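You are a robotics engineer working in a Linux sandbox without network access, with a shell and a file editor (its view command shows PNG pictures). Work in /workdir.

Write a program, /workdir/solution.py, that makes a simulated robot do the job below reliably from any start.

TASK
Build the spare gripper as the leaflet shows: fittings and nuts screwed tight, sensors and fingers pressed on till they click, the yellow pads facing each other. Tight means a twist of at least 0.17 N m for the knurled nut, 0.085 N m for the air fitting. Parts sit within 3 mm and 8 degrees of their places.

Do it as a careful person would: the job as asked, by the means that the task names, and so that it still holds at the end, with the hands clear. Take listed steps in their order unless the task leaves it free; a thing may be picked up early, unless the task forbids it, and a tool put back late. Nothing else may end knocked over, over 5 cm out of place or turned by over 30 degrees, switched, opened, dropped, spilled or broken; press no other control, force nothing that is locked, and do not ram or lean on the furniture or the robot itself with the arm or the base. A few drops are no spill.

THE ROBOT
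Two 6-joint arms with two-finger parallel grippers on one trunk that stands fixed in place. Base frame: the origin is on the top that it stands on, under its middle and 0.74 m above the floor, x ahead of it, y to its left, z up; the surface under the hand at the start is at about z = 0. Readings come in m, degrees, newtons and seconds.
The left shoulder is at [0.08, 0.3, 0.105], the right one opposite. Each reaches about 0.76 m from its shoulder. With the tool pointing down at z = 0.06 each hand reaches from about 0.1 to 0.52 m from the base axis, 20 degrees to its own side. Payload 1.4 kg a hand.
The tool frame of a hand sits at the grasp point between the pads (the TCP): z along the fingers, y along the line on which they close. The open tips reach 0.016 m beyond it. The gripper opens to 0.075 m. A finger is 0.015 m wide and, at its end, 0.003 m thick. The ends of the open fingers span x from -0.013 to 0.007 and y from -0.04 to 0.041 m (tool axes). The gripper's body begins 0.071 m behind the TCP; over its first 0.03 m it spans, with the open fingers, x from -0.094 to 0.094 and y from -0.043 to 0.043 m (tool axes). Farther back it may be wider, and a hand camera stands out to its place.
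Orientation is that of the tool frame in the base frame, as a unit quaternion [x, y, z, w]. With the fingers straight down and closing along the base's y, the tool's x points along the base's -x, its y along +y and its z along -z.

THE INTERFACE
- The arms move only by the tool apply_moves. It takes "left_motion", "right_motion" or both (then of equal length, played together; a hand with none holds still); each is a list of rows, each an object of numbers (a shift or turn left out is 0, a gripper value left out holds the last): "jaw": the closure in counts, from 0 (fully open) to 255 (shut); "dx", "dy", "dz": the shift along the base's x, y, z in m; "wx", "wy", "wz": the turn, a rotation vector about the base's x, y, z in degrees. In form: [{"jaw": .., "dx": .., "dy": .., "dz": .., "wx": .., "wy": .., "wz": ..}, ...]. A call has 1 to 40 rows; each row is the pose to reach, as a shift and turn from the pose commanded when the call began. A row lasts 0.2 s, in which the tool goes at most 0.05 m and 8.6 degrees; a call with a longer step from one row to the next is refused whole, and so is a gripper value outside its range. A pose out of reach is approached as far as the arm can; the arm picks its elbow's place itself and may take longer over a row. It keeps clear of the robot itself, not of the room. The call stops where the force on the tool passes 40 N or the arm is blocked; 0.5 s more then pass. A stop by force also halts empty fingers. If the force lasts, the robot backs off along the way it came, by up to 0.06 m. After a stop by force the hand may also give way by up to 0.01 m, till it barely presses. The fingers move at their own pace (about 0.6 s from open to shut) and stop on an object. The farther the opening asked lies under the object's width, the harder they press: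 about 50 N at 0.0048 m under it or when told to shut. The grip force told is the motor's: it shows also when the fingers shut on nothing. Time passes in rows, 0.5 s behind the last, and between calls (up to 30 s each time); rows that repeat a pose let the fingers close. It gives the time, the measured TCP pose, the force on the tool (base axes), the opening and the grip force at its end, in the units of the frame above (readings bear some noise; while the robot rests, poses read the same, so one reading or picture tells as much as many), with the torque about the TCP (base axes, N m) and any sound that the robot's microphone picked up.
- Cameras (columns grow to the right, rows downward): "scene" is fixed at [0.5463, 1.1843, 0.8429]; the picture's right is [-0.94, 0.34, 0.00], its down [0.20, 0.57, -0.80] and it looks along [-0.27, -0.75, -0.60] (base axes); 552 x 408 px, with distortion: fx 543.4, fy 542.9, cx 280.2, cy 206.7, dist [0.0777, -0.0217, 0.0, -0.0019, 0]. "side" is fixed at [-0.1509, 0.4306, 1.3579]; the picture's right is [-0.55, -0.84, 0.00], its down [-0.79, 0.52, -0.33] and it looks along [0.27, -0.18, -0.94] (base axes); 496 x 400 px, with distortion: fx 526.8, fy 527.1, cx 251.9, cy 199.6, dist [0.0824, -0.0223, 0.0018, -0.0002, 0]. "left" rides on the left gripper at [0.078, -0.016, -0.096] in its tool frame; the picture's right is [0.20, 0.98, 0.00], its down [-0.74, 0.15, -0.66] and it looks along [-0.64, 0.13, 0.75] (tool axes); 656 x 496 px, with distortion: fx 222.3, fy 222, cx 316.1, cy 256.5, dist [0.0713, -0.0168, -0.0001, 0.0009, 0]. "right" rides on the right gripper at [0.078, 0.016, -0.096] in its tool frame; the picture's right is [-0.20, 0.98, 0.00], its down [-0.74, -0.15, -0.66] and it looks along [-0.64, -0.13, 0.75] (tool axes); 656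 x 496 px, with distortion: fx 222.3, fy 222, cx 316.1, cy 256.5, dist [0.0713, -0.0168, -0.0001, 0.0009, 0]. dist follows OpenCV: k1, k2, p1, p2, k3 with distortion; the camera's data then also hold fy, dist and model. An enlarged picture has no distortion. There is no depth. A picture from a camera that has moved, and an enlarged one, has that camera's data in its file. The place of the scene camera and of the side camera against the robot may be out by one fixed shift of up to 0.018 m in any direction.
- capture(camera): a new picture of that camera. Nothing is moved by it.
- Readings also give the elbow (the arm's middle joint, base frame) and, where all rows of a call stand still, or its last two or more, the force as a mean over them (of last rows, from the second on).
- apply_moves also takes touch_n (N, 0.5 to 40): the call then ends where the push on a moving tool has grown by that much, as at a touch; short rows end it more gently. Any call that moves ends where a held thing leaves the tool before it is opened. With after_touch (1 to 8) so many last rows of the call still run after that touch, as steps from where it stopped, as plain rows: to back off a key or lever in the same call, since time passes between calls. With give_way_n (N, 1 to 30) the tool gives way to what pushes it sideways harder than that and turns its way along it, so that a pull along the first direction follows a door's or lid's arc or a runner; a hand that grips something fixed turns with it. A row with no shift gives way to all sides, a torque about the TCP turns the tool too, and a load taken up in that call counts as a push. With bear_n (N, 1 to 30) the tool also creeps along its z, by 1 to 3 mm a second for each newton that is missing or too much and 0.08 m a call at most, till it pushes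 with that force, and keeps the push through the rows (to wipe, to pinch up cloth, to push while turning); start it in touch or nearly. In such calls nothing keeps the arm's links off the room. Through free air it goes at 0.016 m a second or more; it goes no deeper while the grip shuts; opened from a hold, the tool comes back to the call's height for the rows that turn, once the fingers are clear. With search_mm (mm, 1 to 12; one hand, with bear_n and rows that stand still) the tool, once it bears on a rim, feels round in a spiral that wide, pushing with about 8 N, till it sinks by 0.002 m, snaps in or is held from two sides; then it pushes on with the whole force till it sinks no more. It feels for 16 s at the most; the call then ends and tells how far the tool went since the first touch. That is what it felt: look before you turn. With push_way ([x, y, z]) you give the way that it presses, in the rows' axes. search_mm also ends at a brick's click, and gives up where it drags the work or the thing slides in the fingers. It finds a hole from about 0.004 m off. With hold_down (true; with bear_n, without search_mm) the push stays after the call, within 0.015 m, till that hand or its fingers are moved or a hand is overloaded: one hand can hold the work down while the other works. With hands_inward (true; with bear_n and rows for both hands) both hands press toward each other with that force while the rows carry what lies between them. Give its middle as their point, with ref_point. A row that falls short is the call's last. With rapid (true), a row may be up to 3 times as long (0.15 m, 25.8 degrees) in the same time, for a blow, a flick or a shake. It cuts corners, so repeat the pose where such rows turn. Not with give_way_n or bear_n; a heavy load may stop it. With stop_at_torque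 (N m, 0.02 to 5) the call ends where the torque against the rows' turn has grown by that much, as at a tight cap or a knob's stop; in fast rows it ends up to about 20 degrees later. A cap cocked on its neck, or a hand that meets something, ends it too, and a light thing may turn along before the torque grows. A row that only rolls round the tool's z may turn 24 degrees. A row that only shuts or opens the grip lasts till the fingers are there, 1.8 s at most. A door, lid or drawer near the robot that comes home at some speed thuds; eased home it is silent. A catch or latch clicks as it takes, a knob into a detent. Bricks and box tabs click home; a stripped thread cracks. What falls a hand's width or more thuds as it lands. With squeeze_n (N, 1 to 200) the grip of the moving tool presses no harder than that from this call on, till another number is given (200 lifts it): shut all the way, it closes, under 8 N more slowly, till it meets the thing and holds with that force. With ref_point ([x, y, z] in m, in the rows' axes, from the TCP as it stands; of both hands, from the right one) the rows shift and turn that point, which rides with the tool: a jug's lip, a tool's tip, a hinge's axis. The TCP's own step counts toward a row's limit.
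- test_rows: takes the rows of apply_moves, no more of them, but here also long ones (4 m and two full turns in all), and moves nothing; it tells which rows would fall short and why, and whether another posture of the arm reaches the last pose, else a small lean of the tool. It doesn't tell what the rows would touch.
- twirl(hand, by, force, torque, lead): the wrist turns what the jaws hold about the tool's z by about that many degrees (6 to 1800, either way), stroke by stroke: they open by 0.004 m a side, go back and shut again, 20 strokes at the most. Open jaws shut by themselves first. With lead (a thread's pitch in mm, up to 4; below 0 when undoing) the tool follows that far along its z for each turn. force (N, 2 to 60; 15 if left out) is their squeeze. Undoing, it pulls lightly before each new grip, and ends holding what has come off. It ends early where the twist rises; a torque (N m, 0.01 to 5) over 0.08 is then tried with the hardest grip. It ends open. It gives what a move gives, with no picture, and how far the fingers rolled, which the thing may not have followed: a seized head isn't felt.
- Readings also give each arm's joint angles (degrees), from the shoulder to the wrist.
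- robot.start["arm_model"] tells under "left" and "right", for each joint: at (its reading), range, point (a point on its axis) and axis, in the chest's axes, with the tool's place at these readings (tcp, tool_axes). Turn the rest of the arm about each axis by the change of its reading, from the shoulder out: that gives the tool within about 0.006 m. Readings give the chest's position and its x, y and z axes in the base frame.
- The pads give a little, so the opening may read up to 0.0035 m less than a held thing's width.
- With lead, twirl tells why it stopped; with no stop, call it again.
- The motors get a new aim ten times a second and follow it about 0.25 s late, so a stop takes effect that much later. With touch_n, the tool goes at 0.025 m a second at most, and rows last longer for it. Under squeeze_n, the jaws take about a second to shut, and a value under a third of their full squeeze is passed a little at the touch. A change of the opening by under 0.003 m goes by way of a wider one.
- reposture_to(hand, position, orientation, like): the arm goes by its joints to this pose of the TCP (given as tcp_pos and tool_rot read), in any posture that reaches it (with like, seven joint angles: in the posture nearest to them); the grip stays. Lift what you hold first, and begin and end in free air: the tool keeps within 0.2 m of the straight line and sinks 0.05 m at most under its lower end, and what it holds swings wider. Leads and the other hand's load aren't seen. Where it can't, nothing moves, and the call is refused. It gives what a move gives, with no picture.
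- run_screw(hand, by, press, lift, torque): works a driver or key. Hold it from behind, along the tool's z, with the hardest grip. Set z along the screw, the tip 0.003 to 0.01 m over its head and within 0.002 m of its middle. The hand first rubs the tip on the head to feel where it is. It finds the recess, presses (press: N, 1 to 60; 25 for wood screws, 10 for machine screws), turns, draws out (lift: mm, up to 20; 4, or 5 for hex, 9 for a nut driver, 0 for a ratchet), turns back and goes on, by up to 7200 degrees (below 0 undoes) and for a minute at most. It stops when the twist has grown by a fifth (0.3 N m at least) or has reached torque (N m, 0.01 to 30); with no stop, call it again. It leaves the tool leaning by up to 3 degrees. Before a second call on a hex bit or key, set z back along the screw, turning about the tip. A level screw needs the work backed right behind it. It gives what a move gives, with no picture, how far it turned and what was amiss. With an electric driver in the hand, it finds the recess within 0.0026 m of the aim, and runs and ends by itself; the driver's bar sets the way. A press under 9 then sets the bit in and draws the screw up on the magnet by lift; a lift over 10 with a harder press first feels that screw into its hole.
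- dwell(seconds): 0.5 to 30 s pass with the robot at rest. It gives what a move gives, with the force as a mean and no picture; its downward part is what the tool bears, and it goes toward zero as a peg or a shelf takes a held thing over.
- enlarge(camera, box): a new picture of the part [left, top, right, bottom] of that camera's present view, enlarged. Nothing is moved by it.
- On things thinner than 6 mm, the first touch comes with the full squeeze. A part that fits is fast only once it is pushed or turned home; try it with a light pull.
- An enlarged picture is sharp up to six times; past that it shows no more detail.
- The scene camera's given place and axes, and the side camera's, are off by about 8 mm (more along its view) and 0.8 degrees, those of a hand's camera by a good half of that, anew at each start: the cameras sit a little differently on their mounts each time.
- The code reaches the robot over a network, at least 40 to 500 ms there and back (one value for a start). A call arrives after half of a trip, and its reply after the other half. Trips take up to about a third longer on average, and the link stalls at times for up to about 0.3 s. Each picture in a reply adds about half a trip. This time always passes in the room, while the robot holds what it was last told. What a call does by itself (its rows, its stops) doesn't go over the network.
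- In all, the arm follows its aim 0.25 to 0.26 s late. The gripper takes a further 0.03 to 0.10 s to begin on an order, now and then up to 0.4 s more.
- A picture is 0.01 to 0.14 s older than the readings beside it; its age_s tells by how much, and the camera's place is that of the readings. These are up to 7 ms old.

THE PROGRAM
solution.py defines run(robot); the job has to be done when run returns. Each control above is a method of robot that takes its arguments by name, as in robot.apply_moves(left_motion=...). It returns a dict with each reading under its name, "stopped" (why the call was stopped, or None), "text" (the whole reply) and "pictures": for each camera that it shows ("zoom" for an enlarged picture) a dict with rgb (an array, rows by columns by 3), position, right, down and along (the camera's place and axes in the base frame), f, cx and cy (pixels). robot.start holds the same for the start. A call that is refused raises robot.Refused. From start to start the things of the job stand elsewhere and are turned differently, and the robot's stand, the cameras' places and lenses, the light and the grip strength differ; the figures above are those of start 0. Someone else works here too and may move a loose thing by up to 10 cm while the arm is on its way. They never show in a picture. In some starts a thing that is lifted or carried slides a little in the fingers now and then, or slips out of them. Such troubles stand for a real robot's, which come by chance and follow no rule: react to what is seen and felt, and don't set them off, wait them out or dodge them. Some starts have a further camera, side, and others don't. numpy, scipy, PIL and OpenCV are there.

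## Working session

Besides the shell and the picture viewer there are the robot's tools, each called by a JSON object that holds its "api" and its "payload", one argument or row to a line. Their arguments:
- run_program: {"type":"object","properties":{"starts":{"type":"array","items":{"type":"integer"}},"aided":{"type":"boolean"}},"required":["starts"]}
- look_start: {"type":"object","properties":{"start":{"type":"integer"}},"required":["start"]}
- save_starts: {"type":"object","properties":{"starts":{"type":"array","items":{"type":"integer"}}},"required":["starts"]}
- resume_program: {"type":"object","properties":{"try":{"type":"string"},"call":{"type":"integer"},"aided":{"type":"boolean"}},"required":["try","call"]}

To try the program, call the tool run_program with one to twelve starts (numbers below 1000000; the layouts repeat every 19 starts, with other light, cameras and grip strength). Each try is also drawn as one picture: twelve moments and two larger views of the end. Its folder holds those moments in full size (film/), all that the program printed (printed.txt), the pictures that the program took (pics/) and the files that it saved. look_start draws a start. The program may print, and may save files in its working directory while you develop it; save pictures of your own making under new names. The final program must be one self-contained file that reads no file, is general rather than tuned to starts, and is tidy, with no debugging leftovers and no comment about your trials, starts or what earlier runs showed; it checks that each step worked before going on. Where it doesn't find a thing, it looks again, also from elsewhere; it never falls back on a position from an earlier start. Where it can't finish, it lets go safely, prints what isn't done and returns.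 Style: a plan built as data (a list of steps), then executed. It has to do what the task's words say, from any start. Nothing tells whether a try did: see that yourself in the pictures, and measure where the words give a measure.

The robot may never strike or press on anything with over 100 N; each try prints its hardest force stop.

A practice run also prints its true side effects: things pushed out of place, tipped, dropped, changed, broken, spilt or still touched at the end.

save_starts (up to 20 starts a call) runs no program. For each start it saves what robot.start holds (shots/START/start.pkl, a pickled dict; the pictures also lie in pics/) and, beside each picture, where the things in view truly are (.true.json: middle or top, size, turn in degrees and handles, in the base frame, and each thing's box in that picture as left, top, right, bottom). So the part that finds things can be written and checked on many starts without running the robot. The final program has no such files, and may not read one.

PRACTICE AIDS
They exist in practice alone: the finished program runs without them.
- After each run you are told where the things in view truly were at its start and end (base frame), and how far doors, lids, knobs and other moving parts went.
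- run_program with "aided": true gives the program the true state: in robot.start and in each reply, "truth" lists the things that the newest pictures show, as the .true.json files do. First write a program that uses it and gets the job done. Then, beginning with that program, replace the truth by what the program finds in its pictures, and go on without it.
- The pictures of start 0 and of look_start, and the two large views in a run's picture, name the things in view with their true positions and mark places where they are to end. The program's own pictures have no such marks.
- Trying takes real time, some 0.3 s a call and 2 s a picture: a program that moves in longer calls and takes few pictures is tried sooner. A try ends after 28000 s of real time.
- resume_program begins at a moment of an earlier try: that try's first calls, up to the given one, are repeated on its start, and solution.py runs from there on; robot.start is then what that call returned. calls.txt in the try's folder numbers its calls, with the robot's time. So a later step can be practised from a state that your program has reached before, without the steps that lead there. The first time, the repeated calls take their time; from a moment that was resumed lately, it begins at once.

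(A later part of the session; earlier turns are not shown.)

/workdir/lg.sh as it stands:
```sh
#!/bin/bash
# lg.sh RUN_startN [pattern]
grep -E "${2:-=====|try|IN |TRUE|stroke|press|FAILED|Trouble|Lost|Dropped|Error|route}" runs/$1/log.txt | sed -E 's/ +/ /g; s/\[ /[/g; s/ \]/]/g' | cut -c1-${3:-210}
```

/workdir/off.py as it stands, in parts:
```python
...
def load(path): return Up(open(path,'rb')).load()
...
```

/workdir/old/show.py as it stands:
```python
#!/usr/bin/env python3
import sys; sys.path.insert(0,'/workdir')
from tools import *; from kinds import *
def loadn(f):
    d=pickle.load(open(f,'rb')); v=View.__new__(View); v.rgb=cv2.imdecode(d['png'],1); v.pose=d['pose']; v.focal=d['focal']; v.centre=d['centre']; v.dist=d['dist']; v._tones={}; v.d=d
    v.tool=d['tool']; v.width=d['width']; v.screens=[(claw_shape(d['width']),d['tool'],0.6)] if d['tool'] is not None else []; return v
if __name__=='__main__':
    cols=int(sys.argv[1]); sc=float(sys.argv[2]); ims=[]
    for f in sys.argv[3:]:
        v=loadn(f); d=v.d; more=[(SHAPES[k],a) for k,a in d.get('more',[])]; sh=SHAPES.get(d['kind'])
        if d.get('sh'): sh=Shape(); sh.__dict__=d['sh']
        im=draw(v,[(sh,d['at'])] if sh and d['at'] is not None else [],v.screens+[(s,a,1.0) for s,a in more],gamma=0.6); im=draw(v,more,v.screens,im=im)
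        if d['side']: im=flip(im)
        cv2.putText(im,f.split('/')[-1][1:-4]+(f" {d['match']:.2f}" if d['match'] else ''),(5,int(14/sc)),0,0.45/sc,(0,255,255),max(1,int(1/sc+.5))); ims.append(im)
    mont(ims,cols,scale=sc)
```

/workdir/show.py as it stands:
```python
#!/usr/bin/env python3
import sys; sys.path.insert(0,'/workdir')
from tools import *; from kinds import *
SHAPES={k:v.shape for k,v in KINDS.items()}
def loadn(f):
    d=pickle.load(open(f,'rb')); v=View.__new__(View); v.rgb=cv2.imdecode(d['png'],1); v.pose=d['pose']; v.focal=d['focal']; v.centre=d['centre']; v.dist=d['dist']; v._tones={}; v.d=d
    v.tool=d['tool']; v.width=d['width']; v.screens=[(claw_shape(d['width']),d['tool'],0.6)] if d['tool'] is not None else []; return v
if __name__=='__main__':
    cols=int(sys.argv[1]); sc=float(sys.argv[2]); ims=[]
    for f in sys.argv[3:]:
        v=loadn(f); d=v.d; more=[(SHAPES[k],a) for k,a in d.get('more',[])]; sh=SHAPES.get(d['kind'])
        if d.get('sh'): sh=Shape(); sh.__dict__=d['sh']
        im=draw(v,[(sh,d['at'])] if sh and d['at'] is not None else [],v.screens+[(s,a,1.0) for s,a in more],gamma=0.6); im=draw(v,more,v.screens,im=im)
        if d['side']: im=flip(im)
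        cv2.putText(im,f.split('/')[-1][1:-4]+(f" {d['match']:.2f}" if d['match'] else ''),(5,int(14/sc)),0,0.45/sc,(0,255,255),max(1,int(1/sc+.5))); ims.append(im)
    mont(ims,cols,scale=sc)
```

View /workdir/v/a.png

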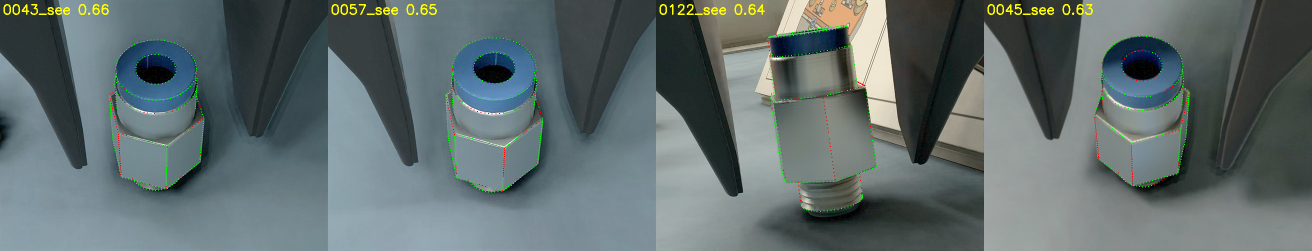

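```bash
cd /workdir && ./lg.sh 025_start109 '=====|try|stroke|press|CHECK|TROUBLE|route|regrip' 230 | cut -c1-230
```

```text
[38 48s] CHECKPOINT 0
[38 48s] ===== first air fitting cpu 40
[40 81s] route left 5.3 lean 0 None
[57 97s] try 0 settled [-0.17 -0.53 -0.16 -0.01 -0. -0.09] landed [-0.1 -0.13 2.83 -1.25 0.5 0.24] end [-0.1 -0.13 2.83 -1.25 0.5 0.24] f [-2.6 0.1 -0.8] 
[58 102s] stroke 0 120 120 3.6 [1.16 -1.74 2.47 0.36 1.12 -59.52] [-1.3 -2.6 1.8] [0.05 -0.14 0.04] None TRUE [0.4 0.8 4.] yaw -58 tilt 0 H [0.287, 0.223] -96.0
[63 108s] regrip [0.34 0.35 0.08 -0.38 -0.01 0.37]
[65 114s] stroke 1 180 300 2.9 [1.35 -2.33 2.83 -0.48 -0.85 -58.94] [0.7 -1.7 2.7] [0.11 0.27 0.04] None TRUE [0.5 -0.2 3.] yaw 122 tilt 0 H [0.287, 0.223] -96.0
[71 120s] regrip [-0.43 -0.29 -0.78 0.02 -0.16 -0.05]
[73 125s] stroke 2 180 480 2.2 [1.33 -1.6 1.31 -0.72 -0.49 -59.] [-0.5 -2.5 2.5] [0.29 0.03 0.02] None TRUE [0.5 -0.2 2.] yaw -58 tilt 0 H [0.287, 0.223] -96.0
[80 133s] regrip [-1.37 0.04 -0.05 0.11 0.09 -0.14]
[82 138s] stroke 3 180 660 1.5 [1.25 -1.85 1.2 -0.24 -0.29 -59.14] [-1.5 -1. 1.6] [0.04 -0.04 0.04] None TRUE [0.5 -0.2 2.] yaw 122 tilt 0 H [0.287, 0.223] -96.0
[88 145s] regrip [-0.52 -0.51 0.12 -0.09 0.04 -0.03]
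[90 150s] stroke 4 180 840 0.9 [1.4 -1.59 1.09 0.07 -0.22 -59.16] [0. -1.6 1.7] [0.21 0.06 0.08] None TRUE [0.5 -0.2 1.] yaw -58 tilt 0 H [0.287, 0.223] -96.0
[95 156s] regrip [-0.1 -0.2 0.26 -0.36 -0.25 0.19]
[97 162s] stroke 5 180 1020 0.2 [1.5 -2.22 0.19 -0.59 -0.62 -58.74] [0.6 -1.2 1.4] [0.08 0.32 0.] None TRUE [0.5 -0.2 0.] yaw 122 tilt 0 H [0.287, 0.223] -96.0
[102 167s] regrip [0.1 0.29 -0.53 -0.34 -0.02 0.3]
[104 171s] stroke 6 180 1078 0 [1.15 0.64 -0.56 0.47 -0.51 62.71] [-0.1 -0.6 -0.2] [-0.1 0.07 -0.14] stopped in row 6 (left hand): the torque grew by the amount asked; the commanded pose is now the measured one TRUE [0.5 -0.2 0.] 
[109 174s] CHECK fitting [0.07 0.6 -1.47 -0.47 0.12 3.2] 0.6 0.0 TRUE [0.5 -0.2 0.] yaw 64 tilt 0 H [0.287, 0.223] -96.0
[109 174s] CHECKPOINT 1
[109 174s] ===== second air fitting cpu 46
[111 178s] route left 5.0 lean 0 None
[134 201s] try 0 settled [-0.42 -0.47 -0.52 0.04 0.37 -0.18] landed [-0.02 -0.36 3.2 -1.44 0.22 -0.03] end [-0.02 -0.36 3.2 -1.44 0.22 -0.03] f [-1.8 1.3 1.6] 
[135 205s] stroke 0 120 120 3.6 [-0.44 -1.22 2.94 0.63 1.31 15.43] [-1.1 -0.8 -0.2] [0.04 -0.03 0.06] None TRUE [1.1 0.1 4.] yaw 17 tilt 0 H [0.287, 0.224] -97.0
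[140 211s] regrip [0.26 -0.6 -0.16 -0.35 0.35 -0.12]
[142 217s] stroke 1 180 299 2.9 [1.37 -1.44 2.71 -0.07 -0.17 17.2] [1.4 -0.3 0.2] [-0.13 -0.02 0.05] None TRUE [1.1 0.1 3.] yaw -162 tilt 0 H [0.287, 0.224] -97.0
[147 223s] regrip [-0.63 0.38 -0.46 -0.11 0.37 0.23]
[149 229s] stroke 2 180 478 2.2 [0.74 -1.34 1.56 0.34 0.09 17.71] [1.6 -0.7 -0.5] [-0.09 0.1 0.03] None TRUE [1.1 0.1 2.] yaw 18 tilt 0 H [0.287, 0.224] -97.0
[154 235s] regrip [-0.77 -0.01 -0.72 -0.03 0.25 0.26]
[156 240s] stroke 3 180 657 1.6 [0.73 -1.19 0.76 0.02 0.15 18.06] [-0.1 -0.5 1.6] [-0.11 -0.06 -0.01] None TRUE [1.1 0.1 2.] yaw -161 tilt 0 H [0.287, 0.224] -97.0
[161 246s] regrip [0.42 -0.23 0.4 -0.06 -0.02 0.15]
[163 252s] stroke 4 180 837 0.9 [1.32 -1.9 1.24 -0.16 -0.24 18.34] [0.8 0.5 -0.4] [-0.15 0.1 0.03] None TRUE [1.1 0.1 1.] yaw 19 tilt 0 H [0.287, 0.224] -97.0
[168 258s] regrip [0.41 -0.14 0.15 0.09 0.01 -0.02]
[170 264s] stroke 5 180 1017 0.2 [1.25 -2.03 -0.04 -0.63 -0.29 18.25] [0.3 -2.5 1.4] [0.21 -0.03 0.05] None TRUE [1.1 0.1 0.] yaw -161 tilt 0 H [0.287, 0.224] -97.0
[175 270s] regrip [-0.67 -0. -0.25 -0.02 0.14 0.09]
[177 274s] stroke 6 180 1077 0 [1.11 0.15 -0.46 0.24 -0.85 138.2] [0.1 0.5 0.8] [-0.05 0.12 -0.16] stopped in row 6 (left hand): the torque grew by the amount asked; the commanded pose is now the measured one TRUE [1.1 0.1 0.] yaw
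[182 278s] CHECK fitting [-0.08 0.22 -1.1 -0.76 0.29 18.5] 0.63 0.0 TRUE [1.1 0.1 0.] yaw 139 tilt 0 H [0.287, 0.224] -97.0
[182 278s] CHECKPOINT 2
[182 278s] ===== pinion cpu 53
[184 284s] route left 4.4 lean 0 None
[205 304s] try 0 settled [0.02 0.04 -0.09 0.08 0.1 0.03] landed [0.37 0.89 19.65 -0.3 -0.21 0.13] end [0.37 0.89 19.65 -0.3 -0.21 0.13] f [-0.9 0.1 6.2] 
[215 314s] try 1 settled [-0.48 -0.27 -0.18 0.11 0.14 0.09] landed [0.09 -1.26 13.5 -1.41 0.55 0.06] end [0.3 -0.67 0.38 -0.42 0.11 0.48] f [0. -1.2 5.3] 
[220 318s] CHECK pinion [-1.43 -0.57 2.25 -0.05 0.99 0.] 0.77 0.0 TRUE [0.6 0.6 0.] yaw 166 tilt 0 H [0.287, 0.224] -97.0
[220 318s] CHECKPOINT 3
[220 318s] ===== first toothed jaw cpu 56
[222 323s] route left 0.6 lean 0 None
[238 340s] try 0 settled [-0.24 -0.25 0.47 -0.12 0.13 0.06] landed [0.4 -0.79 5.68 -1.37 -0.22 -0.05] end [1.06 0.03 -0.58 -0.68 -0.17 0.07] f [1.9 0.7 4.4] 
[243 344s] CHECK rack [0.71 -0.01 0.51 0.83 0.43 0.35] 0.59 0.0 TRUE [1.7 0.6 0.] yaw 1 tilt 0 H [0.287, 0.224] -97.0
[243 344s] CHECKPOINT 4
[243 344s] ===== second toothed jaw cpu 59
[245 347s] route left 0.7 lean 0 None
[266 369s] try 0 settled [-0.28 0.5 -0.22 -0. 0.07 0.1] landed [0.08 -0.6 8.76 -0.88 0.16 -0.1] end [0.6 0.72 -1.86 0.16 0.1 0.01] f [1.3 0.1 2.1] 
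[271 373s] CHECK rack [1.06 0.94 0.44 1.89 -0.05 0.93] 0.57 0.0 TRUE [1.6 0.9 0.] yaw 1 tilt 0 H [0.287, 0.224] -97.0
[271 373s] CHECKPOINT 5
[271 373s] ===== first dowel pin cpu 62
[273 378s] route left 4.3 lean 0 None
[296 402s] try 0 settled [0.85 -0.24 -0.46 0.27 -0.1 -0.07] landed [-0.26 -2.03 9.74 -1.04 0.32 0.07] end [0.38 -1.32 9.22 0.06 -0.24 -0.04] f [1.7 -0.4 9.5] 
[306 412s] try 1 settled [0.17 -0.52 0.23 0.05 -0.02 -0.01] landed [-0.21 0.54 4.18 -0.58 0.04 -0.08] end [0.54 1. -1.81 -0.13 -0.11 0.03] f [0.7 -0.5 0.7] 
[311 416s] CHECK dowel [-0.9 -0.54 1.61 0.77 1.83 0.] 0.59 0.0 TRUE [0.1 1.1 0.] yaw 44 tilt 0 H [0.287, 0.224] -97.0
[311 416s] CHECKPOINT 6
[311 416s] ===== second dowel pin cpu 66
[313 420s] route left 7.4 lean 0 None
[336 444s] try 0 settled [-0.77 0.48 -0.6 0.2 0.27 0.2] landed [1.06 -0.86 8.22 -1.4 -0.22 -0.07] end [-0.08 -0.27 0.98 -0.14 -0.17 0.27] f [5.7 -0.4 3.3] 
[341 448s] CHECK dowel [0.81 -0.57 1.17 -0.22 -0.99 -0.] 0.44 0.0 TRUE [1.1 0.1 0.] yaw 141 tilt 0 H [0.287, 0.224] -97.0
[341 448s] CHECKPOINT 7
[341 448s] ===== cover cpu 69
[343 453s] route left 11.2 lean 0 None
[364 479s] try 0 settled [0.25 -0.2 0.15 -0.08 -0.22 0.04] landed [-0.91 -0.98 19.05 -1.25 0.94 0.11] end [-0.06 -0.08 -0.32 -0.4 -0.18 0.21] f [0.7 -2.3 0.8] 
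[369 483s] CHECK cover [-0.02 -0.1 -0.02 -0.05 -0.09 0.05] 0.85 0.8 TRUE [0.7 -0.4 0.] yaw -179 tilt 0 H [0.287, 0.224] -97.0
[369 483s] CHECKPOINT 8
[369 483s] ===== first knurled nut cpu 72
[371 487s] route left 2.3 lean 0 None
[389 505s] try 0 settled [0.28 0.27 0.01 0.16 0.16 -0.11] landed [0.17 -0.81 9.65 -0.72 0.18 0.] end [1.18 0.22 4.97 0.16 -0.12 0.11] f [1.6 -1. 1.6] 
[390 508s] stroke 0 120 120 6.6 [0.73 0.35 4.77 -0.27 0.87 30.18] [2.5 -1.9 0.6] [0.16 0.16 0.04] None TRUE [-0.5 -0.1 6.] yaw 159 tilt 0 H [0.288, 0.223] -96.0
[395 514s] regrip [0.02 0. -0.41 -0.36 0.32 0.31]
[397 519s] stroke 1 180 300 6.0 [0.47 -1.85 5.53 -1.11 0.25 29.32] [-0.9 -0.8 0.6] [0.05 -0.09 0.03] None TRUE [0.4 1. 5.] yaw -20 tilt 0 H [0.288, 0.223] -96.0
[402 525s] regrip [-0.04 0.27 0.77 -0.34 0.22 0.1]
[404 530s] stroke 2 180 479 5.3 [0.37 -2.07 5.72 -1.08 0.26 29.58] [-2.7 -0.2 0.3] [-0.08 -0.19 0.] None TRUE [-0.3 -0.4 5.] yaw 159 tilt 0 H [0.288, 0.222] -95.0
[409 536s] regrip [0.25 -0.57 0.81 -0.4 0.02 0.04]
[411 541s] stroke 3 180 659 4.7 [0.69 -2.19 5.4 -1.13 0.23 29.35] [0.2 0. 0.2] [-0.14 0. 0.02] None TRUE [-0.3 -0.4 4.] yaw -20 tilt 0 H [0.288, 0.222] -95.0
[418 549s] regrip [0.49 0.28 0.62 0.04 -0.06 0.19]
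[420 554s] stroke 4 180 839 4.1 [0.79 -2.54 4.57 -1.26 0.04 29.85] [-2. -0.8 -0.7] [-0.12 -0.28 0.01] None TRUE [-0.3 -0.4 4.] yaw 162 tilt 0 H [0.288, 0.222] -95.0
[425 560s] regrip [0.57 0. -0.13 -0.12 0.13 -0.03]
[427 565s] stroke 5 180 1019 3.5 [1.38 -2.12 3.51 -1.02 0.07 30.05] [1.8 -1.5 1.7] [0.03 0.03 -0.03] None TRUE [-0.3 -0.4 3.] yaw -18 tilt 0 H [0.288, 0.222] -95.0
[432 572s] regrip [0. 0.41 0.55 -0.22 0.27 -0.05]
[434 577s] stroke 6 180 1199 2.8 [0.72 -2.19 3.36 -0.97 -0.02 30.47] [-2. -0.3 -1.3] [-0.01 -0.02 0.03] None TRUE [-0.3 -0.4 3.] yaw 163 tilt 0 H [0.288, 0.222] -95.0
[441 584s] regrip [-0.15 0.16 0.25 0.05 0.07 0.18]
[443 589s] stroke 7 180 1378 2.2 [0.69 -1.99 2.1 -1.1 -0.01 30.61] [-3.2 -0.3 0.9] [0.1 -0.03 0.07] None TRUE [-0.3 -0.4 2.] yaw -17 tilt 0 H [0.288, 0.222] -95.0
[450 597s] regrip [0.59 0.49 0.99 0.2 -0.31 0.08]
[452 602s] stroke 8 180 1558 1.6 [0.99 -2.06 2.17 -1.75 0.16 31.35] [-1.2 -1.3 2.4] [-0.1 -0.18 0.04] None TRUE [-0.4 0.6 2.] yaw 164 tilt 0 H [0.288, 0.222] -95.0
[459 610s] regrip [-0.39 -0.32 -0.14 -0.07 0.07 0.05]
[461 615s] stroke 9 180 1737 1.0 [0.86 -1.65 0.63 -1.01 0.49 31.82] [0.6 -0.4 -0.6] [-0.25 -0.29 -0.01] None TRUE [-0.3 -0.4 1.] yaw -15 tilt 0 H [0.289, 0.222] -95.0
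[465 620s] regrip [0.02 -0.1 1.92 -0.24 -0.05 -0.32]
[467 625s] stroke 10 180 1917 0.3 [0.45 -1.31 2.03 -1.06 0. 31.2] [0.7 -2.5 -1.4] [0.25 0.1 0.08] None TRUE [-0.3 -0.4 1.] yaw 166 tilt 0 H [0.289, 0.222] -95.0
[474 633s] regrip [-1. 0.58 -0.63 -0.06 0.15 -0.03]
[476 638s] stroke 11 180 2097 0 [0.71 -1.74 -0.89 -1. 0.48 31.66] [0.3 -1. 0.2] [-0.15 -0.13 0.] None TRUE [-0.3 -0.4 0.] yaw -14 tilt 0 H [0.289, 0.222] -95.0
[482 645s] regrip [0.01 0.65 -0.01 -0.28 0.01 0.09]
[484 649s] stroke 12 180 2189 0 [2.06 -0.51 -0.53 -0.45 -0.4 119.18] [-0.2 -0.2 0.1] [-0.06 0. -0.06] stopped in row 9 (left hand): the torque grew by the amount asked; the commanded pose is now the measured one TRUE [-0.3 -0.4 0.
[489 653s] CHECK nut [0.58 1.2 -1.93 1.02 0.56 0.] 0.73 0.81 TRUE [-0.3 -0.4 0.] yaw -106 tilt 0 H [0.289, 0.222] -95.0
[489 653s] CHECKPOINT 9
[489 653s] ===== second knurled nut cpu 88
[519 706s] route left 2.3 lean 0 None
[534 722s] try 0 settled [-0.25 -0.44 0.17 0.21 -0.56 -0.15] landed [-0.02 -0.09 7.73 -1.47 -0.04 -0.08] end [-0.02 -0.09 7.73 -1.47 -0.04 -0.08] f [-0.9 1. -1.4] 
[535 726s] stroke 0 120 120 6.6 [1.08 -0.76 5.49 -0. 1.28 14.85] [0.5 0.9 -3.2] [-0.1 0.13 -0.07] None TRUE [-0.1 0.3 6.] yaw -52 tilt 0 H [0.289, 0.222] -95.0
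[539 730s] regrip [0.18 -0.16 1.17 -0.55 -0.41 -0.08]
[541 736s] stroke 1 180 300 6.0 [0.23 0.02 6.99 -0.29 0.07 15.55] [0.3 0.3 0.4] [0.02 0.07 0.04] None TRUE [-0.1 0.3 5.] yaw 129 tilt 0 H [0.289, 0.222] -95.0
[546 742s] regrip [-0.54 -0.34 0.35 -0.12 -0.22 -0.07]
[548 747s] stroke 2 180 479 5.3 [0.18 -0.39 5.7 -0.29 -0.38 15.75] [1. -0.2 2.1] [0.05 -0.1 0.01] None TRUE [-0.1 0.3 5.] yaw -50 tilt 0 H [0.289, 0.222] -95.0
[554 754s] regrip [-0.63 -0.28 -0.26 -0.24 -0.14 0.01]
[556 759s] stroke 3 180 659 4.7 [-0.3 -0.03 4.43 -0.19 0.11 16.11] [1.7 -1.7 3.6] [-0.13 -0.01 0.06] None TRUE [-0.1 0.3 4.] yaw 130 tilt 0 H [0.289, 0.222] -95.0
[561 766s] regrip [-0.65 -0.36 -0.07 -0.09 0.1 0.13]
[563 770s] stroke 4 180 838 4.1 [0.71 0.09 3.95 0.35 -0.19 16.45] [2.3 1. -0.9] [-0.01 -0.08 0.02] None TRUE [-0.1 0.3 4.] yaw -48 tilt 0 H [0.289, 0.222] -95.0
[568 777s] regrip [0.43 0.44 0.48 -0.05 -0.13 0.05]
[570 782s] stroke 5 180 1018 3.5 [0.98 -0.49 3.52 -0.13 -0.28 16.65] [0. -1.1 0.8] [-0.02 -0.24 0.04] None TRUE [-0.1 0.3 3.] yaw 133 tilt 0 H [0.289, 0.222] -95.0
[576 789s] regrip [0.22 0.44 0.14 -0.22 0.08 -0.02]
[578 794s] stroke 6 180 1197 2.8 [0.76 -0.77 3.01 0.13 -0.68 16.81] [1.6 -1.6 0.6] [0.04 0.33 0.03] None TRUE [-0.1 0.3 3.] yaw -46 tilt 0 H [0.289, 0.222] -95.0
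[583 800s] regrip [-0.62 -0.12 0.15 -0.12 -0.2 -0.04]
[585 805s] stroke 7 180 1376 2.2 [0.76 -0.87 1.91 -0.22 0.02 17.86] [0. 0.2 0.6] [-0.13 -0.08 0.07] None TRUE [-0.1 0.3 2.] yaw 135 tilt 0 H [0.289, 0.222] -95.0
[590 811s] regrip [-0.06 -0.53 0.26 -0.1 -0.11 -0.02]
[592 816s] stroke 8 180 1556 1.6 [1.43 -0.28 1.68 0.14 -0.29 17.45] [0.9 -1. 4.5] [-0.19 0.13 0.05] None TRUE [-0.1 0.3 2.] yaw -44 tilt 0 H [0.289, 0.222] -95.0
[598 823s] regrip [-0.56 0.35 -0.08 -0.01 -0.12 -0.07]
[600 828s] stroke 9 180 1735 1.0 [1.15 -0.69 0.78 0.29 -0.35 18.08] [-0.1 -1.2 0.7] [-0.01 -0.09 0.02] None TRUE [-0.1 0.3 1.] yaw 137 tilt 0 H [0.289, 0.222] -95.0
[607 836s] regrip [-0.62 0.01 -0.54 -0. 0.03 -0.03]
[609 841s] stroke 10 180 1915 0.4 [0.08 -0.67 -0.68 0.28 -0.25 18.44] [0.4 -0.2 0.6] [-0.17 -0.12 0.04] None TRUE [0.9 0.4 1.] yaw -43 tilt 0 H [0.289, 0.223] -95.0
[614 848s] regrip [-0.22 0.52 -0.18 -0.16 0.24 -0.05]
[616 853s] stroke 11 180 2094 0 [1.45 -0.98 -0.02 0.05 -0.46 18.55] [-1.7 -1. -0.4] [-0.05 0.14 0.1] None TRUE [1.1 -0.8 0.] yaw 139 tilt 0 H [0.289, 0.223] -96.0
[621 859s] regrip [-0.68 0.08 0.17 0.09 0.44 -0.02]
[623 863s] stroke 12 180 2205 0 [0.58 -1.27 -0.83 0.71 0.37 88.3] [-0.5 1.5 -0.1] [-0.22 0.19 -0.08] stopped in row 10 (left hand): the torque grew by the amount asked; the commanded pose is now the measured one TRUE [0.9 0.4 0.] 
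[628 867s] CHECK nut [0.05 1.05 -0.74 -0.11 1.15 -0.] 0.73 0.0 TRUE [0.9 0.4 0.] yaw 27 tilt 0 H [0.289, 0.223] -95.0
[628 867s] CHECKPOINT 10
[628 867s] ===== first sensor cpu 115
[630 872s] route left 5.8 lean 0 None
[651 895s] try 0 settled [-0.17 0.44 -0.21 -0.28 0.06 0.03] landed [-0.39 -0.17 14.46 -1.03 0.66 0.21] end [0.29 -0.21 0.97 -0.15 0.23 0.22] f [1.2 1.3 -0.8] heard: snap
[656 899s] CHECK sensor [0.37 -0.21 4.37 2.58 -0.71 -0.] 0.72 0.69 TRUE [0.4 -0.3 0.] yaw -21 tilt 0 H [0.289, 0.223] -95.0
[656 899s] CHECKPOINT 11
[656 899s] ===== second sensor cpu 119
[659 905s] route right 30.9 lean 0 [175. -60. 0.]
[685 934s] TROUBLE the sensor isn't where it was Traceback (most recent call last): File "solution.py", line 1860, in carry_out return self.mount(step) ~~~~~~~~~~^^^^^^ File "solution.py", line 1831, in mount hold, route = self.pi
[697 956s] route left 5.7 lean 0 None
[720 981s] try 0 settled [-0.58 -0.17 0.02 0.22 -0.04 -0.08] landed [1.04 -0.78 13.59 -0.98 0.06 0.08] end [0.62 -0.03 -0.28 -0.06 -0.14 0.31] f [-0.1 -0.9 0.8] 
[721 984s] press 8 [0.97 0.26 -1.61 -0.18 -0.11 165.31] [1.5 -0.2 6.7] heard: snap
[726 987s] CHECK sensor [-0.12 0.82 2.55 2.97 0.46 0.] 0.74 0.68 TRUE [1.1 0.4 0.] yaw -145 tilt 0 H [0.289, 0.223] -95.0
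[726 987s] CHECKPOINT 12
[726 987s] ===== first finger cpu 132
[730 996s] route left 1.9 lean 0 None
[749 1019s] try 0 settled [0.07 -0.33 1.11 -0.07 -0.07 -0.04] landed [0.61 -1.19 10.17 -1.1 0.12 0.03] end [-0.23 -1.13 1.57 -0.29 -0.18 0.04] f [2.3 -0.9 1.2] 
[750 1021s] press 8 [-0.47 -0.86 -0.23 0.04 -0.17 0.04] [1.9 -2. 7.6] heard: snap
[755 1025s] CHECK finger [0.42 0.3 -1.07 0.06 0.59 0.17] 0.76 0.73 TRUE [0.1 0.4 0.5] yaw 0 tilt 0 H [0.289, 0.223] -95.0
[755 1025s] CHECKPOINT 13
[755 1025s] ===== second finger cpu 136
[757 1034s] route left 17.4 lean 15 None
[779 1059s] try 0 settled [0.46 -0.21 0.22 0.03 0. -0.19] landed [-0.52 -1.15 8.26 -0.93 -0.27 0.17] end [0.02 -1.27 1.53 -0.25 -0.06 -0.15] f [0.5 0. -0.5] 
[780 1062s] press 8 [0.3 -1.02 -1.3 0.41 -0.21 -0.15] [2.1 0.3 7.8] heard: snap
[785 1066s] CHECK finger [-0.28 -0.15 -3.19 0.52 -1.44 0.93] 0.8 0.0 TRUE [0.5 -0.3 0.5] yaw 0 tilt 0 H [0.289, 0.223] -95.0
```

```bash
cd /workdir && ls runs/025_start109 | grep -v '^n0' | head -30; cat runs/025_start109/printed.txt; tail -5 runs/025_start109/calls.txt; ls runs/025_start109/film; python3 -c "
import pickle
d=pickle.load(open('shots/0/start.pkl','rb')); print(d.keys()); print(d['text'][:1500])"
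```

```text
calls.txt
ck_0.pk
ck_1.pk
ck_10.pk
ck_11.pk
ck_12.pk
ck_13.pk
ck_2.pk
ck_3.pk
ck_4.pk
ck_5.pk
ck_6.pk
ck_7.pk
ck_8.pk
ck_9.pk
film
film.png
log.txt
pics
printed.txt
solution.py
second sensor: the sensor isn't where it was
done
782 1064.1 s apply_moves
783 1065.1 s apply_moves
784 1065.9 s apply_moves
785 1066.0 s enlarge
786 1072.0 s apply_moves
00_0s.png
01_35s.png
02_87s.png
03_130s.png
04_191s.png
05_271s.png
06_335s.png
07_460s.png
08_634s.png
09_828s.png
10_920s.png
11_1072s.png
dict_keys(['stopped', 'text', 'time_s', 'left_tcp_pos', 'left_tool_rot', 'left_wrist_force', 'left_torque', 'left_grip_width', 'left_gripper_force', 'left_joint angles', 'left_elbow', 'right_tcp_pos', 'right_tool_rot', 'right_wrist_force', 'right_torque', 'right_grip_width', 'right_gripper_force', 'right_joint angles', 'right_elbow', 'chest position', 'chest axes', 'pictures', 'arm_model'])
time_s: 0.0
left_tcp_pos: [0.3977, 0.2963, 0.1123]
left_tool_rot: [0.0, 1.0, -0.004, -0.009]
left_wrist_force: [-0.7, -0.6, 0.2]
left_torque: [-0.03, -0.04, 0.02]
left_grip_width: 0.075
left_gripper_force: 0.0
left_joint angles: [0.4, 25.6, 0.0, 76.2, 79.2, 89.6, 0.4]
left_elbow: [0.1974, 0.2981, 0.343]
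right_tcp_pos: [0.3993, -0.2965, 0.119]
right_tool_rot: [0.0, 1.0, 0.003, -0.014]
right_wrist_force: [0.1, -0.2, -0.1]
right_torque: [-0.01, -0.01, 0.03]
right_grip_width: 0.0753
right_gripper_force: 0.0
right_joint angles: [0.4, 26.6, 0.0, 73.3, 81.6, 89.7, 0.4]
right_elbow: [0.2005, -0.299, 0.3378]
chest position: [0.0001, -0.0001, 0.1052]
chest axes: [[1.0, 0.0, 0.0], [0.0, 1.0, 0.0], [0.0, 0.0, 1.0]]
```

```bash
cd /workdir && ./lg.sh 025_start102 '=====|try|stroke|TROUBLE|regrip|FAILED|missed' 190 | tail -7; grep -A14 FAILED runs/025_start102/log.txt | cut -c1-150 | tail -12; echo; ./lg.sh 025_start105 '=====|try|stroke|TROUBLE|regrip|FAILED|missed' 190 | head -24 | tail -14
```

```text
[100 204s] stroke 6 180 1075 0.0 [-0.02 -0.32 0.07 -0.3 0.05 34.27] [1.2 -0.6 0.1] [-0.11 0. -0.11] stopped in row 5 (left hand): the torque grew by the amount asked; the commanded pose is n
[105 210s] ===== second air fitting cpu 49
[133 253s] try 0 settled [-0.2 -0.02 0.48 -0.01 0.02 -0.12] landed [-0.49 0.8 5.73 0.02 0. 0.12] end [0.46 -0.31 3.24 -0.04 -0.22 -0.11] f [0. 1. 1.3] 
[134 256s] stroke 0 45 45 3.8 [1.81 1.77 3.51 -1.18 -0.03 179.56] [-3.2 -8.7 -0.9] [0.42 -0.07 0.08] None TRUE [0.6 -0.4 4.] yaw 179 tilt 0 H [0.304, 0.175] 9.0
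[141 265s] regrip [3.17 1.9 -1.46 0.73 -0.71 0.74]
[143 266s] FAILED ~~~~~~~^^^^^^^^^^^^^^^^^^^^^^^^^^^^^^^^^^^^^^^^^^^^^^^^^^^^^^^^^^^^^^^^^^^^^^^^^^^^^^^^^^^^^^^^^^^^^^^^^^^^^^^^^^^^^^
 try: r=f(**kw)
    ~~~~~~~~~^^^^^^^^^^^^^^^^^^^^^^^^^^^^^^^^^^^^^^^^^^^^^^^^^^^^^^^^^^^^^^^^^^^^^^^^^^^^^^^^^^^^^^^^^
  File "solution.py", line 1013, in play
    self.take(self.robot.apply_moves(**{f"{self.side}_motion": rows}, **options))
              ~~~~~~~~~~~~~~~~~~~~~~^^^^^^^^^^^^^^^^^^^^^^^^^^^^^^^^^^^^^^^^^^^^
  File "solution.py", line 1878, in call
    try: r=f(**kw)
           ~^^^^^^
           ~~~~~~~~~~~~^^

[95 161s] TROUBLE the fingers have missed the fitting rry_out return self.mount(step) ~~~~~~~~~~^^^^^^ File "solution.py", line 1827, in mount hold, housing = self.regrip(step) ~~~~~~~~~~~^^
[104 171s] missed p [252.17 239.49 62.32] lag [-0.1 0.3 2.4] f [-0.3 -0.5 0.3] tq [0.03 0.02 -0.05] w 0.0 g 39 
[105 172s] TROUBLE the fingers have missed the fitting rry_out return self.mount(step) ~~~~~~~~~~^^^^^^ File "solution.py", line 1827, in mount hold, housing = self.regrip(step) ~~~~~~~~~~~^
[114 182s] missed p [252.77 238.82 63.6] lag [0. -0.1 2.9] f [-0.4 -0.2 -0.3] tq [0.02 0. -0.01] w 0.3 g 38 
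[115 184s] TROUBLE the fingers have missed the fitting rry_out return self.mount(step) ~~~~~~~~~~^^^^^^ File "solution.py", line 1827, in mount hold, housing = self.regrip(step) ~~~~~~~~~~~^
[124 194s] missed p [252.02 240.31 62.98] lag [-0.3 0.1 2.9] f [0. -0.4 -0.5] tq [0.01 0.03 -0.01] w 0.0 g 38 
[125 195s] TROUBLE the fingers have missed the fitting rry_out return self.mount(step) ~~~~~~~~~~^^^^^^ File "solution.py", line 1827, in mount hold, housing = self.regrip(step) ~~~~~~~~~~~^
[135 206s] missed p [252.22 238.77 60.94] lag [-0.9 -0.3 1.6] f [0. 0.9 0.4] tq [0.03 0.02 0.01] w 0.0 g 39 
[136 207s] TROUBLE the fingers have missed the fitting rry_out return self.mount(step) ~~~~~~~~~~^^^^^^ File "solution.py", line 1827, in mount hold, housing = self.regrip(step) ~~~~~~~~~~~^
[145 218s] missed p [251.76 240.4 61.85] lag [-0.8 -0. 2.] f [-0.2 -0.6 0.2] tq [0.02 0.03 -0.01] w 0.0 g 39 
[146 219s] TROUBLE the fingers have missed the fitting rry_out return self.mount(step) ~~~~~~~~~~^^^^^^ File "solution.py", line 1827, in mount hold, housing = self.regrip(step) ~~~~~~~~~~~^
[155 229s] missed p [251.83 239.52 62.25] lag [-1. 0.2 2.7] f [-1.2 -0.3 0.] tq [0.01 0.03 0.02] w 0.0 g 39 
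[156 230s] TROUBLE the fingers have missed the fitting rry_out return self.mount(step) ~~~~~~~~~~^^^^^^ File "solution.py", line 1827, in mount hold, housing = self.regrip(step) ~~~~~~~~~~~^
[165 240s] missed p [251.88 238.9 62.65] lag [-0.8 -0.7 2.9] f [-0.3 0.8 -0.1] tq [0.03 0.02 0.] w 0.1 g 38 
```

```bash
cd /workdir && ./lg.sh 025_start105 '=====|try|stroke|regrip |missed p|housing \[|held|route' 190 | grep -v TROUBLE | head -24; ls runs/025_start105/n00[5-9]*; echo; ./lg.sh 025_start106 '=====|try|stroke|regrip |missed p|housing \[|held|route' 190 | grep -v TROUBLE | grep -A22 'first knurled'
```

```text
[38 57s] ===== first air fitting cpu 52
[40 92s] route left 4.8 lean 0 None
[48 100s] held 0.59 news [-0.42 0.38 -0.99 -0.01 0.8 0.34] surprise 2.9 taken [-0.85 0.31 -0.29 0.13 0.71 0.41]
[50 104s] housing [-0.08 1.02 1.6 0.42 0.53 0.34] 0.72
[50 104s] held 0.68 news [-0.26 -0.1 -1.61 0.38 -0.4 0.91] surprise 1.4 taken [-0.99 0.08 -0.24 0.26 -0.07 0.38]
[54 108s] housing [0.04 0.05 -0.47 -0.08 -0.43 0.17] 0.61
[54 108s] held 0.7 news [-0.43 0.07 -0.49 0.46 1.54 0.56] surprise 2.5 taken [-0.75 0.12 -0.17 0.35 1.14 0.35]
[59 115s] try 0 settled [-0.29 0.32 -0.31 -0.07 0.07 0.2] landed [-0.64 -0.17 6.04 0.1 1.32 -0.18] end [-0.69 -0.15 6.09 0.12 0.27 -0.19] f [1.3 0.3 4.5] 
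[61 116s] housing [-0.31 -0.74 0.13 -0.13 -0.04 -0.24] 0.62
[61 116s] held 0.69 news [-0.45 0.02 -0.48 0.56 1.55 0.72] surprise 2.6 taken [-0.77 0.1 -0.16 0.38 1.14 0.39]
[66 123s] try 1 settled [0.22 -0.1 0.38 0.16 -0.15 -0.1] landed [-0.65 -0.55 5.65 -0.22 0.61 0.12] end [-0.65 -0.55 5.65 -0.22 0.61 0.12] f [-0.2 0.1 7.3] 
[67 127s] stroke 0 125 125 3.5 [-1.45 -1.01 6.1 0.07 0.23 -64.73] [-0.7 -0.4 1.3] [-0.03 0.04 -0.02] None TRUE [-3.1 -0.2 8.] yaw 116 tilt 1 H [0.25, 0.297] -21.0
[69 128s] housing [1.68 0.38 0.4 0.34 -0.1 -0.12] 0.68
[71 132s] housing [-1.47 -0.41 -0.25 -0.71 0.19 0.24] 0.65
[72 134s] regrip [0.46 0.13 -0.1 -0.23 0.05 0.06]
[73 135s] missed p [250.57 239.39 62.12] lag [0.1 0.1 0.6] f [1.5 0. 0.4] tq [0.03 0.02 -0.02] w 0.0 g 39 
[77 140s] housing [-0.53 -0.59 0.67 0.4 0.57 -0.07] 0.6
[81 144s] housing [-0.02 0.17 -0.1 -0.25 -0.17 0.06] 0.63
[84 148s] missed p [252.35 239.46 63.02] lag [-0.3 -0.3 2.9] f [0.5 -0.1 -0.3] tq [0.04 0.02 0.02] w 0.1 g 39 
[88 152s] housing [-0.3 0.73 0.76 0.32 0.4 0.15] 0.6
[91 155s] housing [0.43 -0.53 -0.21 -0.14 -0.14 -0.12] 0.62
[94 160s] missed p [251.95 240.38 62.86] lag [-0.4 0.3 2.2] f [0.3 -0.7 1.] tq [0. 0.03 0.02] w 0.0 g 39 
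[98 164s] housing [-0.37 -0.39 0.41 -0.01 0.39 0.08] 0.61
[101 167s] housing [0.23 -0. -0.4 -0.11 -0.16 -0.06] 0.62
runs/025_start105/n0050_held.pkl
runs/025_start105/n0050_housing.pkl
runs/025_start105/n0054_held.pkl
runs/025_start105/n0054_housing.pkl
runs/025_start105/n0061_held.pkl
runs/025_start105/n0061_housing.pkl
runs/025_start105/n0069_housing.pkl
runs/025_start105/n0071_housing.pkl
runs/025_start105/n0077_housing.pkl
runs/025_start105/n0081_housing.pkl
runs/025_start105/n0088_housing.pkl
runs/025_start105/n0091_housing.pkl
runs/025_start105/n0098_housing.pkl

[415 657s] ===== first knurled nut cpu 81
[417 661s] route left 2.9 lean 0 None
[426 671s] held 0.73 news [-1.54 0.23 0.31 0.27 0.33 0.] surprise 1.0 taken [-1.25 0.15 -0.09 0.27 0.28 0.01]
[428 676s] housing [-0.82 -1.46 -0.08 -0.18 0.09 -0.09] 0.71
[428 676s] held 0.89 news [-3.4 0.04 2.1 1.97 -1.51 -0.] surprise 3.5 taken [-1.54 0.13 0.01 0.49 -0.35 -0.01]
[434 682s] housing [-0.09 -0.35 0.46 -0.05 0.25 -0.19] 0.7
[434 682s] held 0.83 news [-2.22 -0.28 0.97 2.35 -0.53 0.01] surprise 3.1 taken [-1.42 0.04 -0. 0.65 -0.16 0.01]
[440 690s] try 0 settled [0.2 0.28 -0.25 -0.07 0. 0.3] landed [-0.1 0.33 5.83 -0.64 0.8 -0.19] end [-0.1 0.33 5.83 -0.64 0.8 -0.19] f [-1.9 0.8 -0.4] 
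[441 695s] stroke 0 170 170 6.4 [1.41 2.49 12.2 1.39 -1.69 -4.89] [1.3 -2.1 1.] [0.05 -0.02 0.02] None TRUE [0.7 2.8 14.] yaw 111 tilt 2 H [0.313, 0.107] -83.0
[443 696s] housing [1.05 1.12 -0.12 0.73 -0.63 -0.01] 0.56
[445 701s] housing [-1. -0.95 -0.33 -0.64 0.46 0.16] 0.62
[448 705s] regrip [1. 0.2 0.44 -0.03 -0.12 -0.02]
[449 706s] missed p [338.11 35.29 78.11] lag [2.3 0.9 4.9] f [0. -0.1 -0.2] tq [0.01 -0.03 0.] w 0.1 g 37 
[453 712s] housing [0.15 -0.33 -0.17 -0.17 -0.05 0.07] 0.62
[456 715s] housing [0.23 -0.04 0.13 -0.04 -0. -0.04] 0.62
[460 721s] missed p [339.29 37.49 75.37] lag [1.2 1.3 5.1] f [0.9 -1.3 0.4] tq [0.05 0.01 0.01] w 0.0 g 42 
[464 725s] housing [-1.13 -0.63 -0.32 -0.04 0.01 -0.2] 0.62
[468 730s] housing [0.05 -0.27 0.56 -0.07 -0.01 0.01] 0.62
[472 736s] missed p [337.87 36.5 75.84] lag [1.1 1.4 6.] f [0. 0.2 0.] tq [0.04 0.03 0.02] w 0.0 g 42 
[476 740s] housing [0.01 0.24 0.03 0.03 -0.03 -0.04] 0.62
[481 746s] housing [0.01 -0.12 -0.15 -0.09 -0.01 0.04] 0.61
[484 751s] missed p [338.57 36.67 76.05] lag [1.9 1.2 5.5] f [-1.2 0.5 0.3] tq [0.02 0. -0.01] w 0.0 g 41 
[488 755s] housing [0.02 0.34 0.24 -0.01 0.02 0.03] 0.62
```

```bash
cd /workdir && for r in 100 101 102 103 104 106 107 108; do echo "-- $r"; grep -E '=====|try|CHECK ' runs/025_start$r/log.txt | sed -E 's/ +/ /g; s/\[ /[/g; s/ \]/]/g; s/^\[[0-9]+ [0-9]+s\] //; s/settled \[[^]]*\] //; s/ H \[.*//; s/ cpu.*//; s/(\[[-0-9.]+ [-0-9.]+ [-0-9.]+) [^]]*\]/\1]/g' | cut -c1-130; done
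```

```text
-- 100
===== first air fitting
try 0 landed [1.55 0.48 6.7] end [1.55 0.48 6.7] f [-0.1 -0.3 2.9] 
try 1 landed [-0.59 0.57 6.47] end [-0.59 0.57 6.47] f [-1.4 0.8 1.7] 
try 2 landed [-0.38 -1.96 6.77] end [-0.38 -1.96 6.77] f [2.5 0.6 3.7] 
try 3 landed [0.15 1.41 6.49] end [0.15 1.41 6.49] f [-0.9 0.6 1.7] 
try 4 landed [-1.65 -0.04 6.93] end [-1.65 -0.04 6.93] f [-5.9 1.6 0.7] 
try 5 landed [2.83 -1.14 4.73] end [2.83 -1.14 4.73] f [-2.3 0.1 -0.7] 
CHECK fitting [0.82 -0.18 -0.78] 0.57 0.64 TRUE [0.2 -0.3 0.] yaw -156 tilt 0
===== second air fitting
 try: B.carry_out(step)
-- 101
===== first air fitting
try 0 landed [0.31 0.36 3.04] end [0.31 0.36 3.04] f [-0.6 -0.2 1.4] 
CHECK fitting [0.3 -0.36 -0.33] 0.56 0.0 TRUE [-0.6 -0.7 0.] yaw -57 tilt 0
===== second air fitting
 try: B.carry_out(step)
-- 102
===== first air fitting
try 0 landed [0.69 -0.36 4.75] end [0.69 -0.36 4.75] f [-0.2 0.6 2.6] 
CHECK fitting [0.33 -0.12 -1.37] 0.65 0.7 TRUE [-0.7 -0. 0.] yaw 95 tilt 0
===== second air fitting
try 0 landed [-0.49 0.8 5.73] end [0.46 -0.31 3.24] f [0. 1. 1.3] 
 try: r=f(**kw)
-- 103
===== first air fitting
try 0 landed [0.24 -0.2 3.12] end [0.24 -0.2 3.12] f [0.3 -0.1 1.] 
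CHECK fitting [1.01 -0.74 -0.96] 0.64 0.45 TRUE [0.6 0. 0.] yaw -13 tilt 0
===== second air fitting
try 0 landed [0.31 0.79 3.34] end [0.31 0.79 3.34] f [0.6 -0.4 -0.7] 
CHECK fitting [3.09 0.29 -2.79] 0.63 0.0 TRUE [0.7 -0.5 0.] yaw -144 tilt 0
===== pinion
 try: B.carry_out(step)
-- 104
===== first air fitting
try 0 landed [1.15 0.1 7.77] end [1.15 0.1 7.77] f [0.3 0.8 -0.2] 
try 1 landed [0.61 0.64 6.11] end [0.61 0.64 6.11] f [-3.8 -6.5 -0.2] 
try 2 landed [0.72 -1.6 2.33] end [0.72 -1.6 2.33] f [-2.6 -3.6 -0.9] 
CHECK fitting [-0.6 -0.16 -2.18] 0.69 0.0 TRUE [-0.2 -0.8 0.] yaw 138 tilt 0
===== second air fitting
 try: B.carry_out(step)
-- 106
===== first air fitting
try 0 landed [0.45 0.58 5.23] end [0.45 0.58 5.23] f [-1.4 -0.5 0.5] 
CHECK fitting [0.08 0.24 -0.9] 0.67 0.67 TRUE [0.1 0.4 0.] yaw 17 tilt 0
===== second air fitting
try 0 landed [0.64 -0.41 3.56] end [0.64 -0.41 3.56] f [-0.6 -0.1 1.3] 
CHECK fitting [-0.19 -0.13 -0.44] 0.67 0.0 TRUE [-0.6 -0.9 0.] yaw 112 tilt 0
===== pinion
try 0 landed [0.64 1.18 19.26] end [0.64 1.18 19.26] f [-1. 0.3 2.5] 
try 1 landed [0.27 -0.28 13.64] end [0.92 -0.65 -0.38] f [0.8 -1.1 2.9] 
CHECK pinion [-0.94 -0.48 2.13] 0.76 0.0 TRUE [-0.7 -0.4 0.] yaw -39 tilt 0
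===== first toothed jaw
try 0 landed [-0.21 0.46 6.24] end [-0.65 -0.3 0.82] f [0.3 -0.8 4.] 
CHECK rack [0.13 -0.01 0.71] 0.68 0.61 TRUE [0.1 -0.2 0.] yaw 0 tilt 0
===== second toothed jaw
try 0 landed [0.28 0.62 9.47] end [1.05 0.64 -0.61] f [1.7 0. 1.4] 
CHECK rack [1.02 2.93 0.26] 0.64 0.0 TRUE [0.5 0.2 0.] yaw -0 tilt 0
===== first dowel pin
try 0 landed [-0.24 0.16 4.76] end [0.58 0.27 -0.39] f [1.5 -0.6 2.] 
CHECK dowel [-0.86 0.15 0.49] 0.61 0.0 TRUE [-0.5 -0.2 0.] yaw 103 tilt 0
===== second dowel pin
try 0 landed [0.65 -0.58 10.52] end [0.65 -0.58 10.52] f [0. 0. 3.8] 
try 1 landed [0.26 1.68 4.52] end [0.48 1.75 -1.29] f [0.1 -0.2 2.5] 
CHECK dowel [-0.11 -1.3 1.65] 0.52 0.68 TRUE [-1. -0.6 0.] yaw 151 tilt 0
===== cover
try 0 landed [0.37 -0.12 20.52] end [-0.22 0.73 1.92] f [2.3 -1.8 -0.8] 
try 1 landed [-0.02 0.29 0.7] end [-0.02 0.29 0.7] f [0.1 -0.4 0.9] 
CHECK cover [-0.14 -0.05 0.07] 0.85 0.81 TRUE [-0.7 -0.4 0.] yaw 0 tilt 0
===== first knurled nut
try 0 landed [-0.1 0.33 5.83] end [-0.1 0.33 5.83] f [-1.9 0.8 -0.4] 
 try: B.carry_out(step)
-- 107
===== first air fitting
try 0 landed [-1.75 0.41 6.29] end [-1.75 0.41 6.29] f [-0.6 0.1 2.1] 
try 1 landed [-0.34 0.86 2.13] end [-0.34 0.86 2.13] f [-0.4 0.1 0.9] 
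CHECK fitting [0.01 -0.07 -0.62] 0.63 0.0 TRUE [-0.1 0.1 0.] yaw -69 tilt 0
===== second air fitting
try 0 landed [0.19 -0.59 6.09] end [-0.53 -0.62 6.03] f [0.2 0.3 4.] 
try 1 landed [0.06 -0.98 5.61] end [0.06 -0.98 5.61] f [-0.2 -1. 6.1] 
CHECK fitting [1.44 -0.65 -2.18] 0.63 0.78 TRUE [-0.3 -0.5 0.] yaw -95 tilt 0
===== pinion
try 0 landed [-0.9 -1.22 14.22] end [-0.29 -1.09 1.11] f [1.7 -1.2 4.] 
CHECK pinion [-0.56 -0.62 2.04] 0.76 0.0 TRUE [0.4 -0.5 0.] yaw -45 tilt 0
===== first toothed jaw
try 0 landed [-0.75 -0.73 6.93] end [-0.1 -0.68 -1.03] f [2.4 -0.4 3.6] 
CHECK rack [-0.57 0.26 1.1] 0.64 0.59 TRUE [-0.4 -0.5 0.] yaw 0 tilt 0
===== second toothed jaw
try 0 landed [0.91 0.94 8.39] end [1.54 1.6 -1.87] f [2. -0.2 1.3] 
CHECK rack [3.21 -0.11 0.05] 0.59 0.0 TRUE [3.4 -0.1 0.] yaw 0 tilt 0
===== first dowel pin
try 0 landed [0.44 -0.56 7.94] end [-0.74 -0.96 -2.27] f [1.9 1.2 2.6] 
CHECK dowel [-0.69 -0.86 -0.15] 0.55 0.0 TRUE [0. -0.7 0.] yaw -163 tilt 0
===== second dowel pin
 try: B.carry_out(step)
-- 108
===== first air fitting
try 0 landed [0.57 -0.22 5.17] end [0.57 -0.22 5.17] f [-0.5 -2.4 -0.2] 
CHECK fitting [0.31 -0.18 -1.03] 0.71 0.0 TRUE [-0.1 -0.2 0.] yaw -156 tilt 0
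===== second air fitting
 try: B.carry_out(step)
```

```bash
cd /workdir && ./show.py 3 0.62 runs/025_start105/n0061_housing.pkl runs/025_start105/n0061_held.pkl runs/025_start105/n0069_housing.pkl
```

```text
(no output)
```

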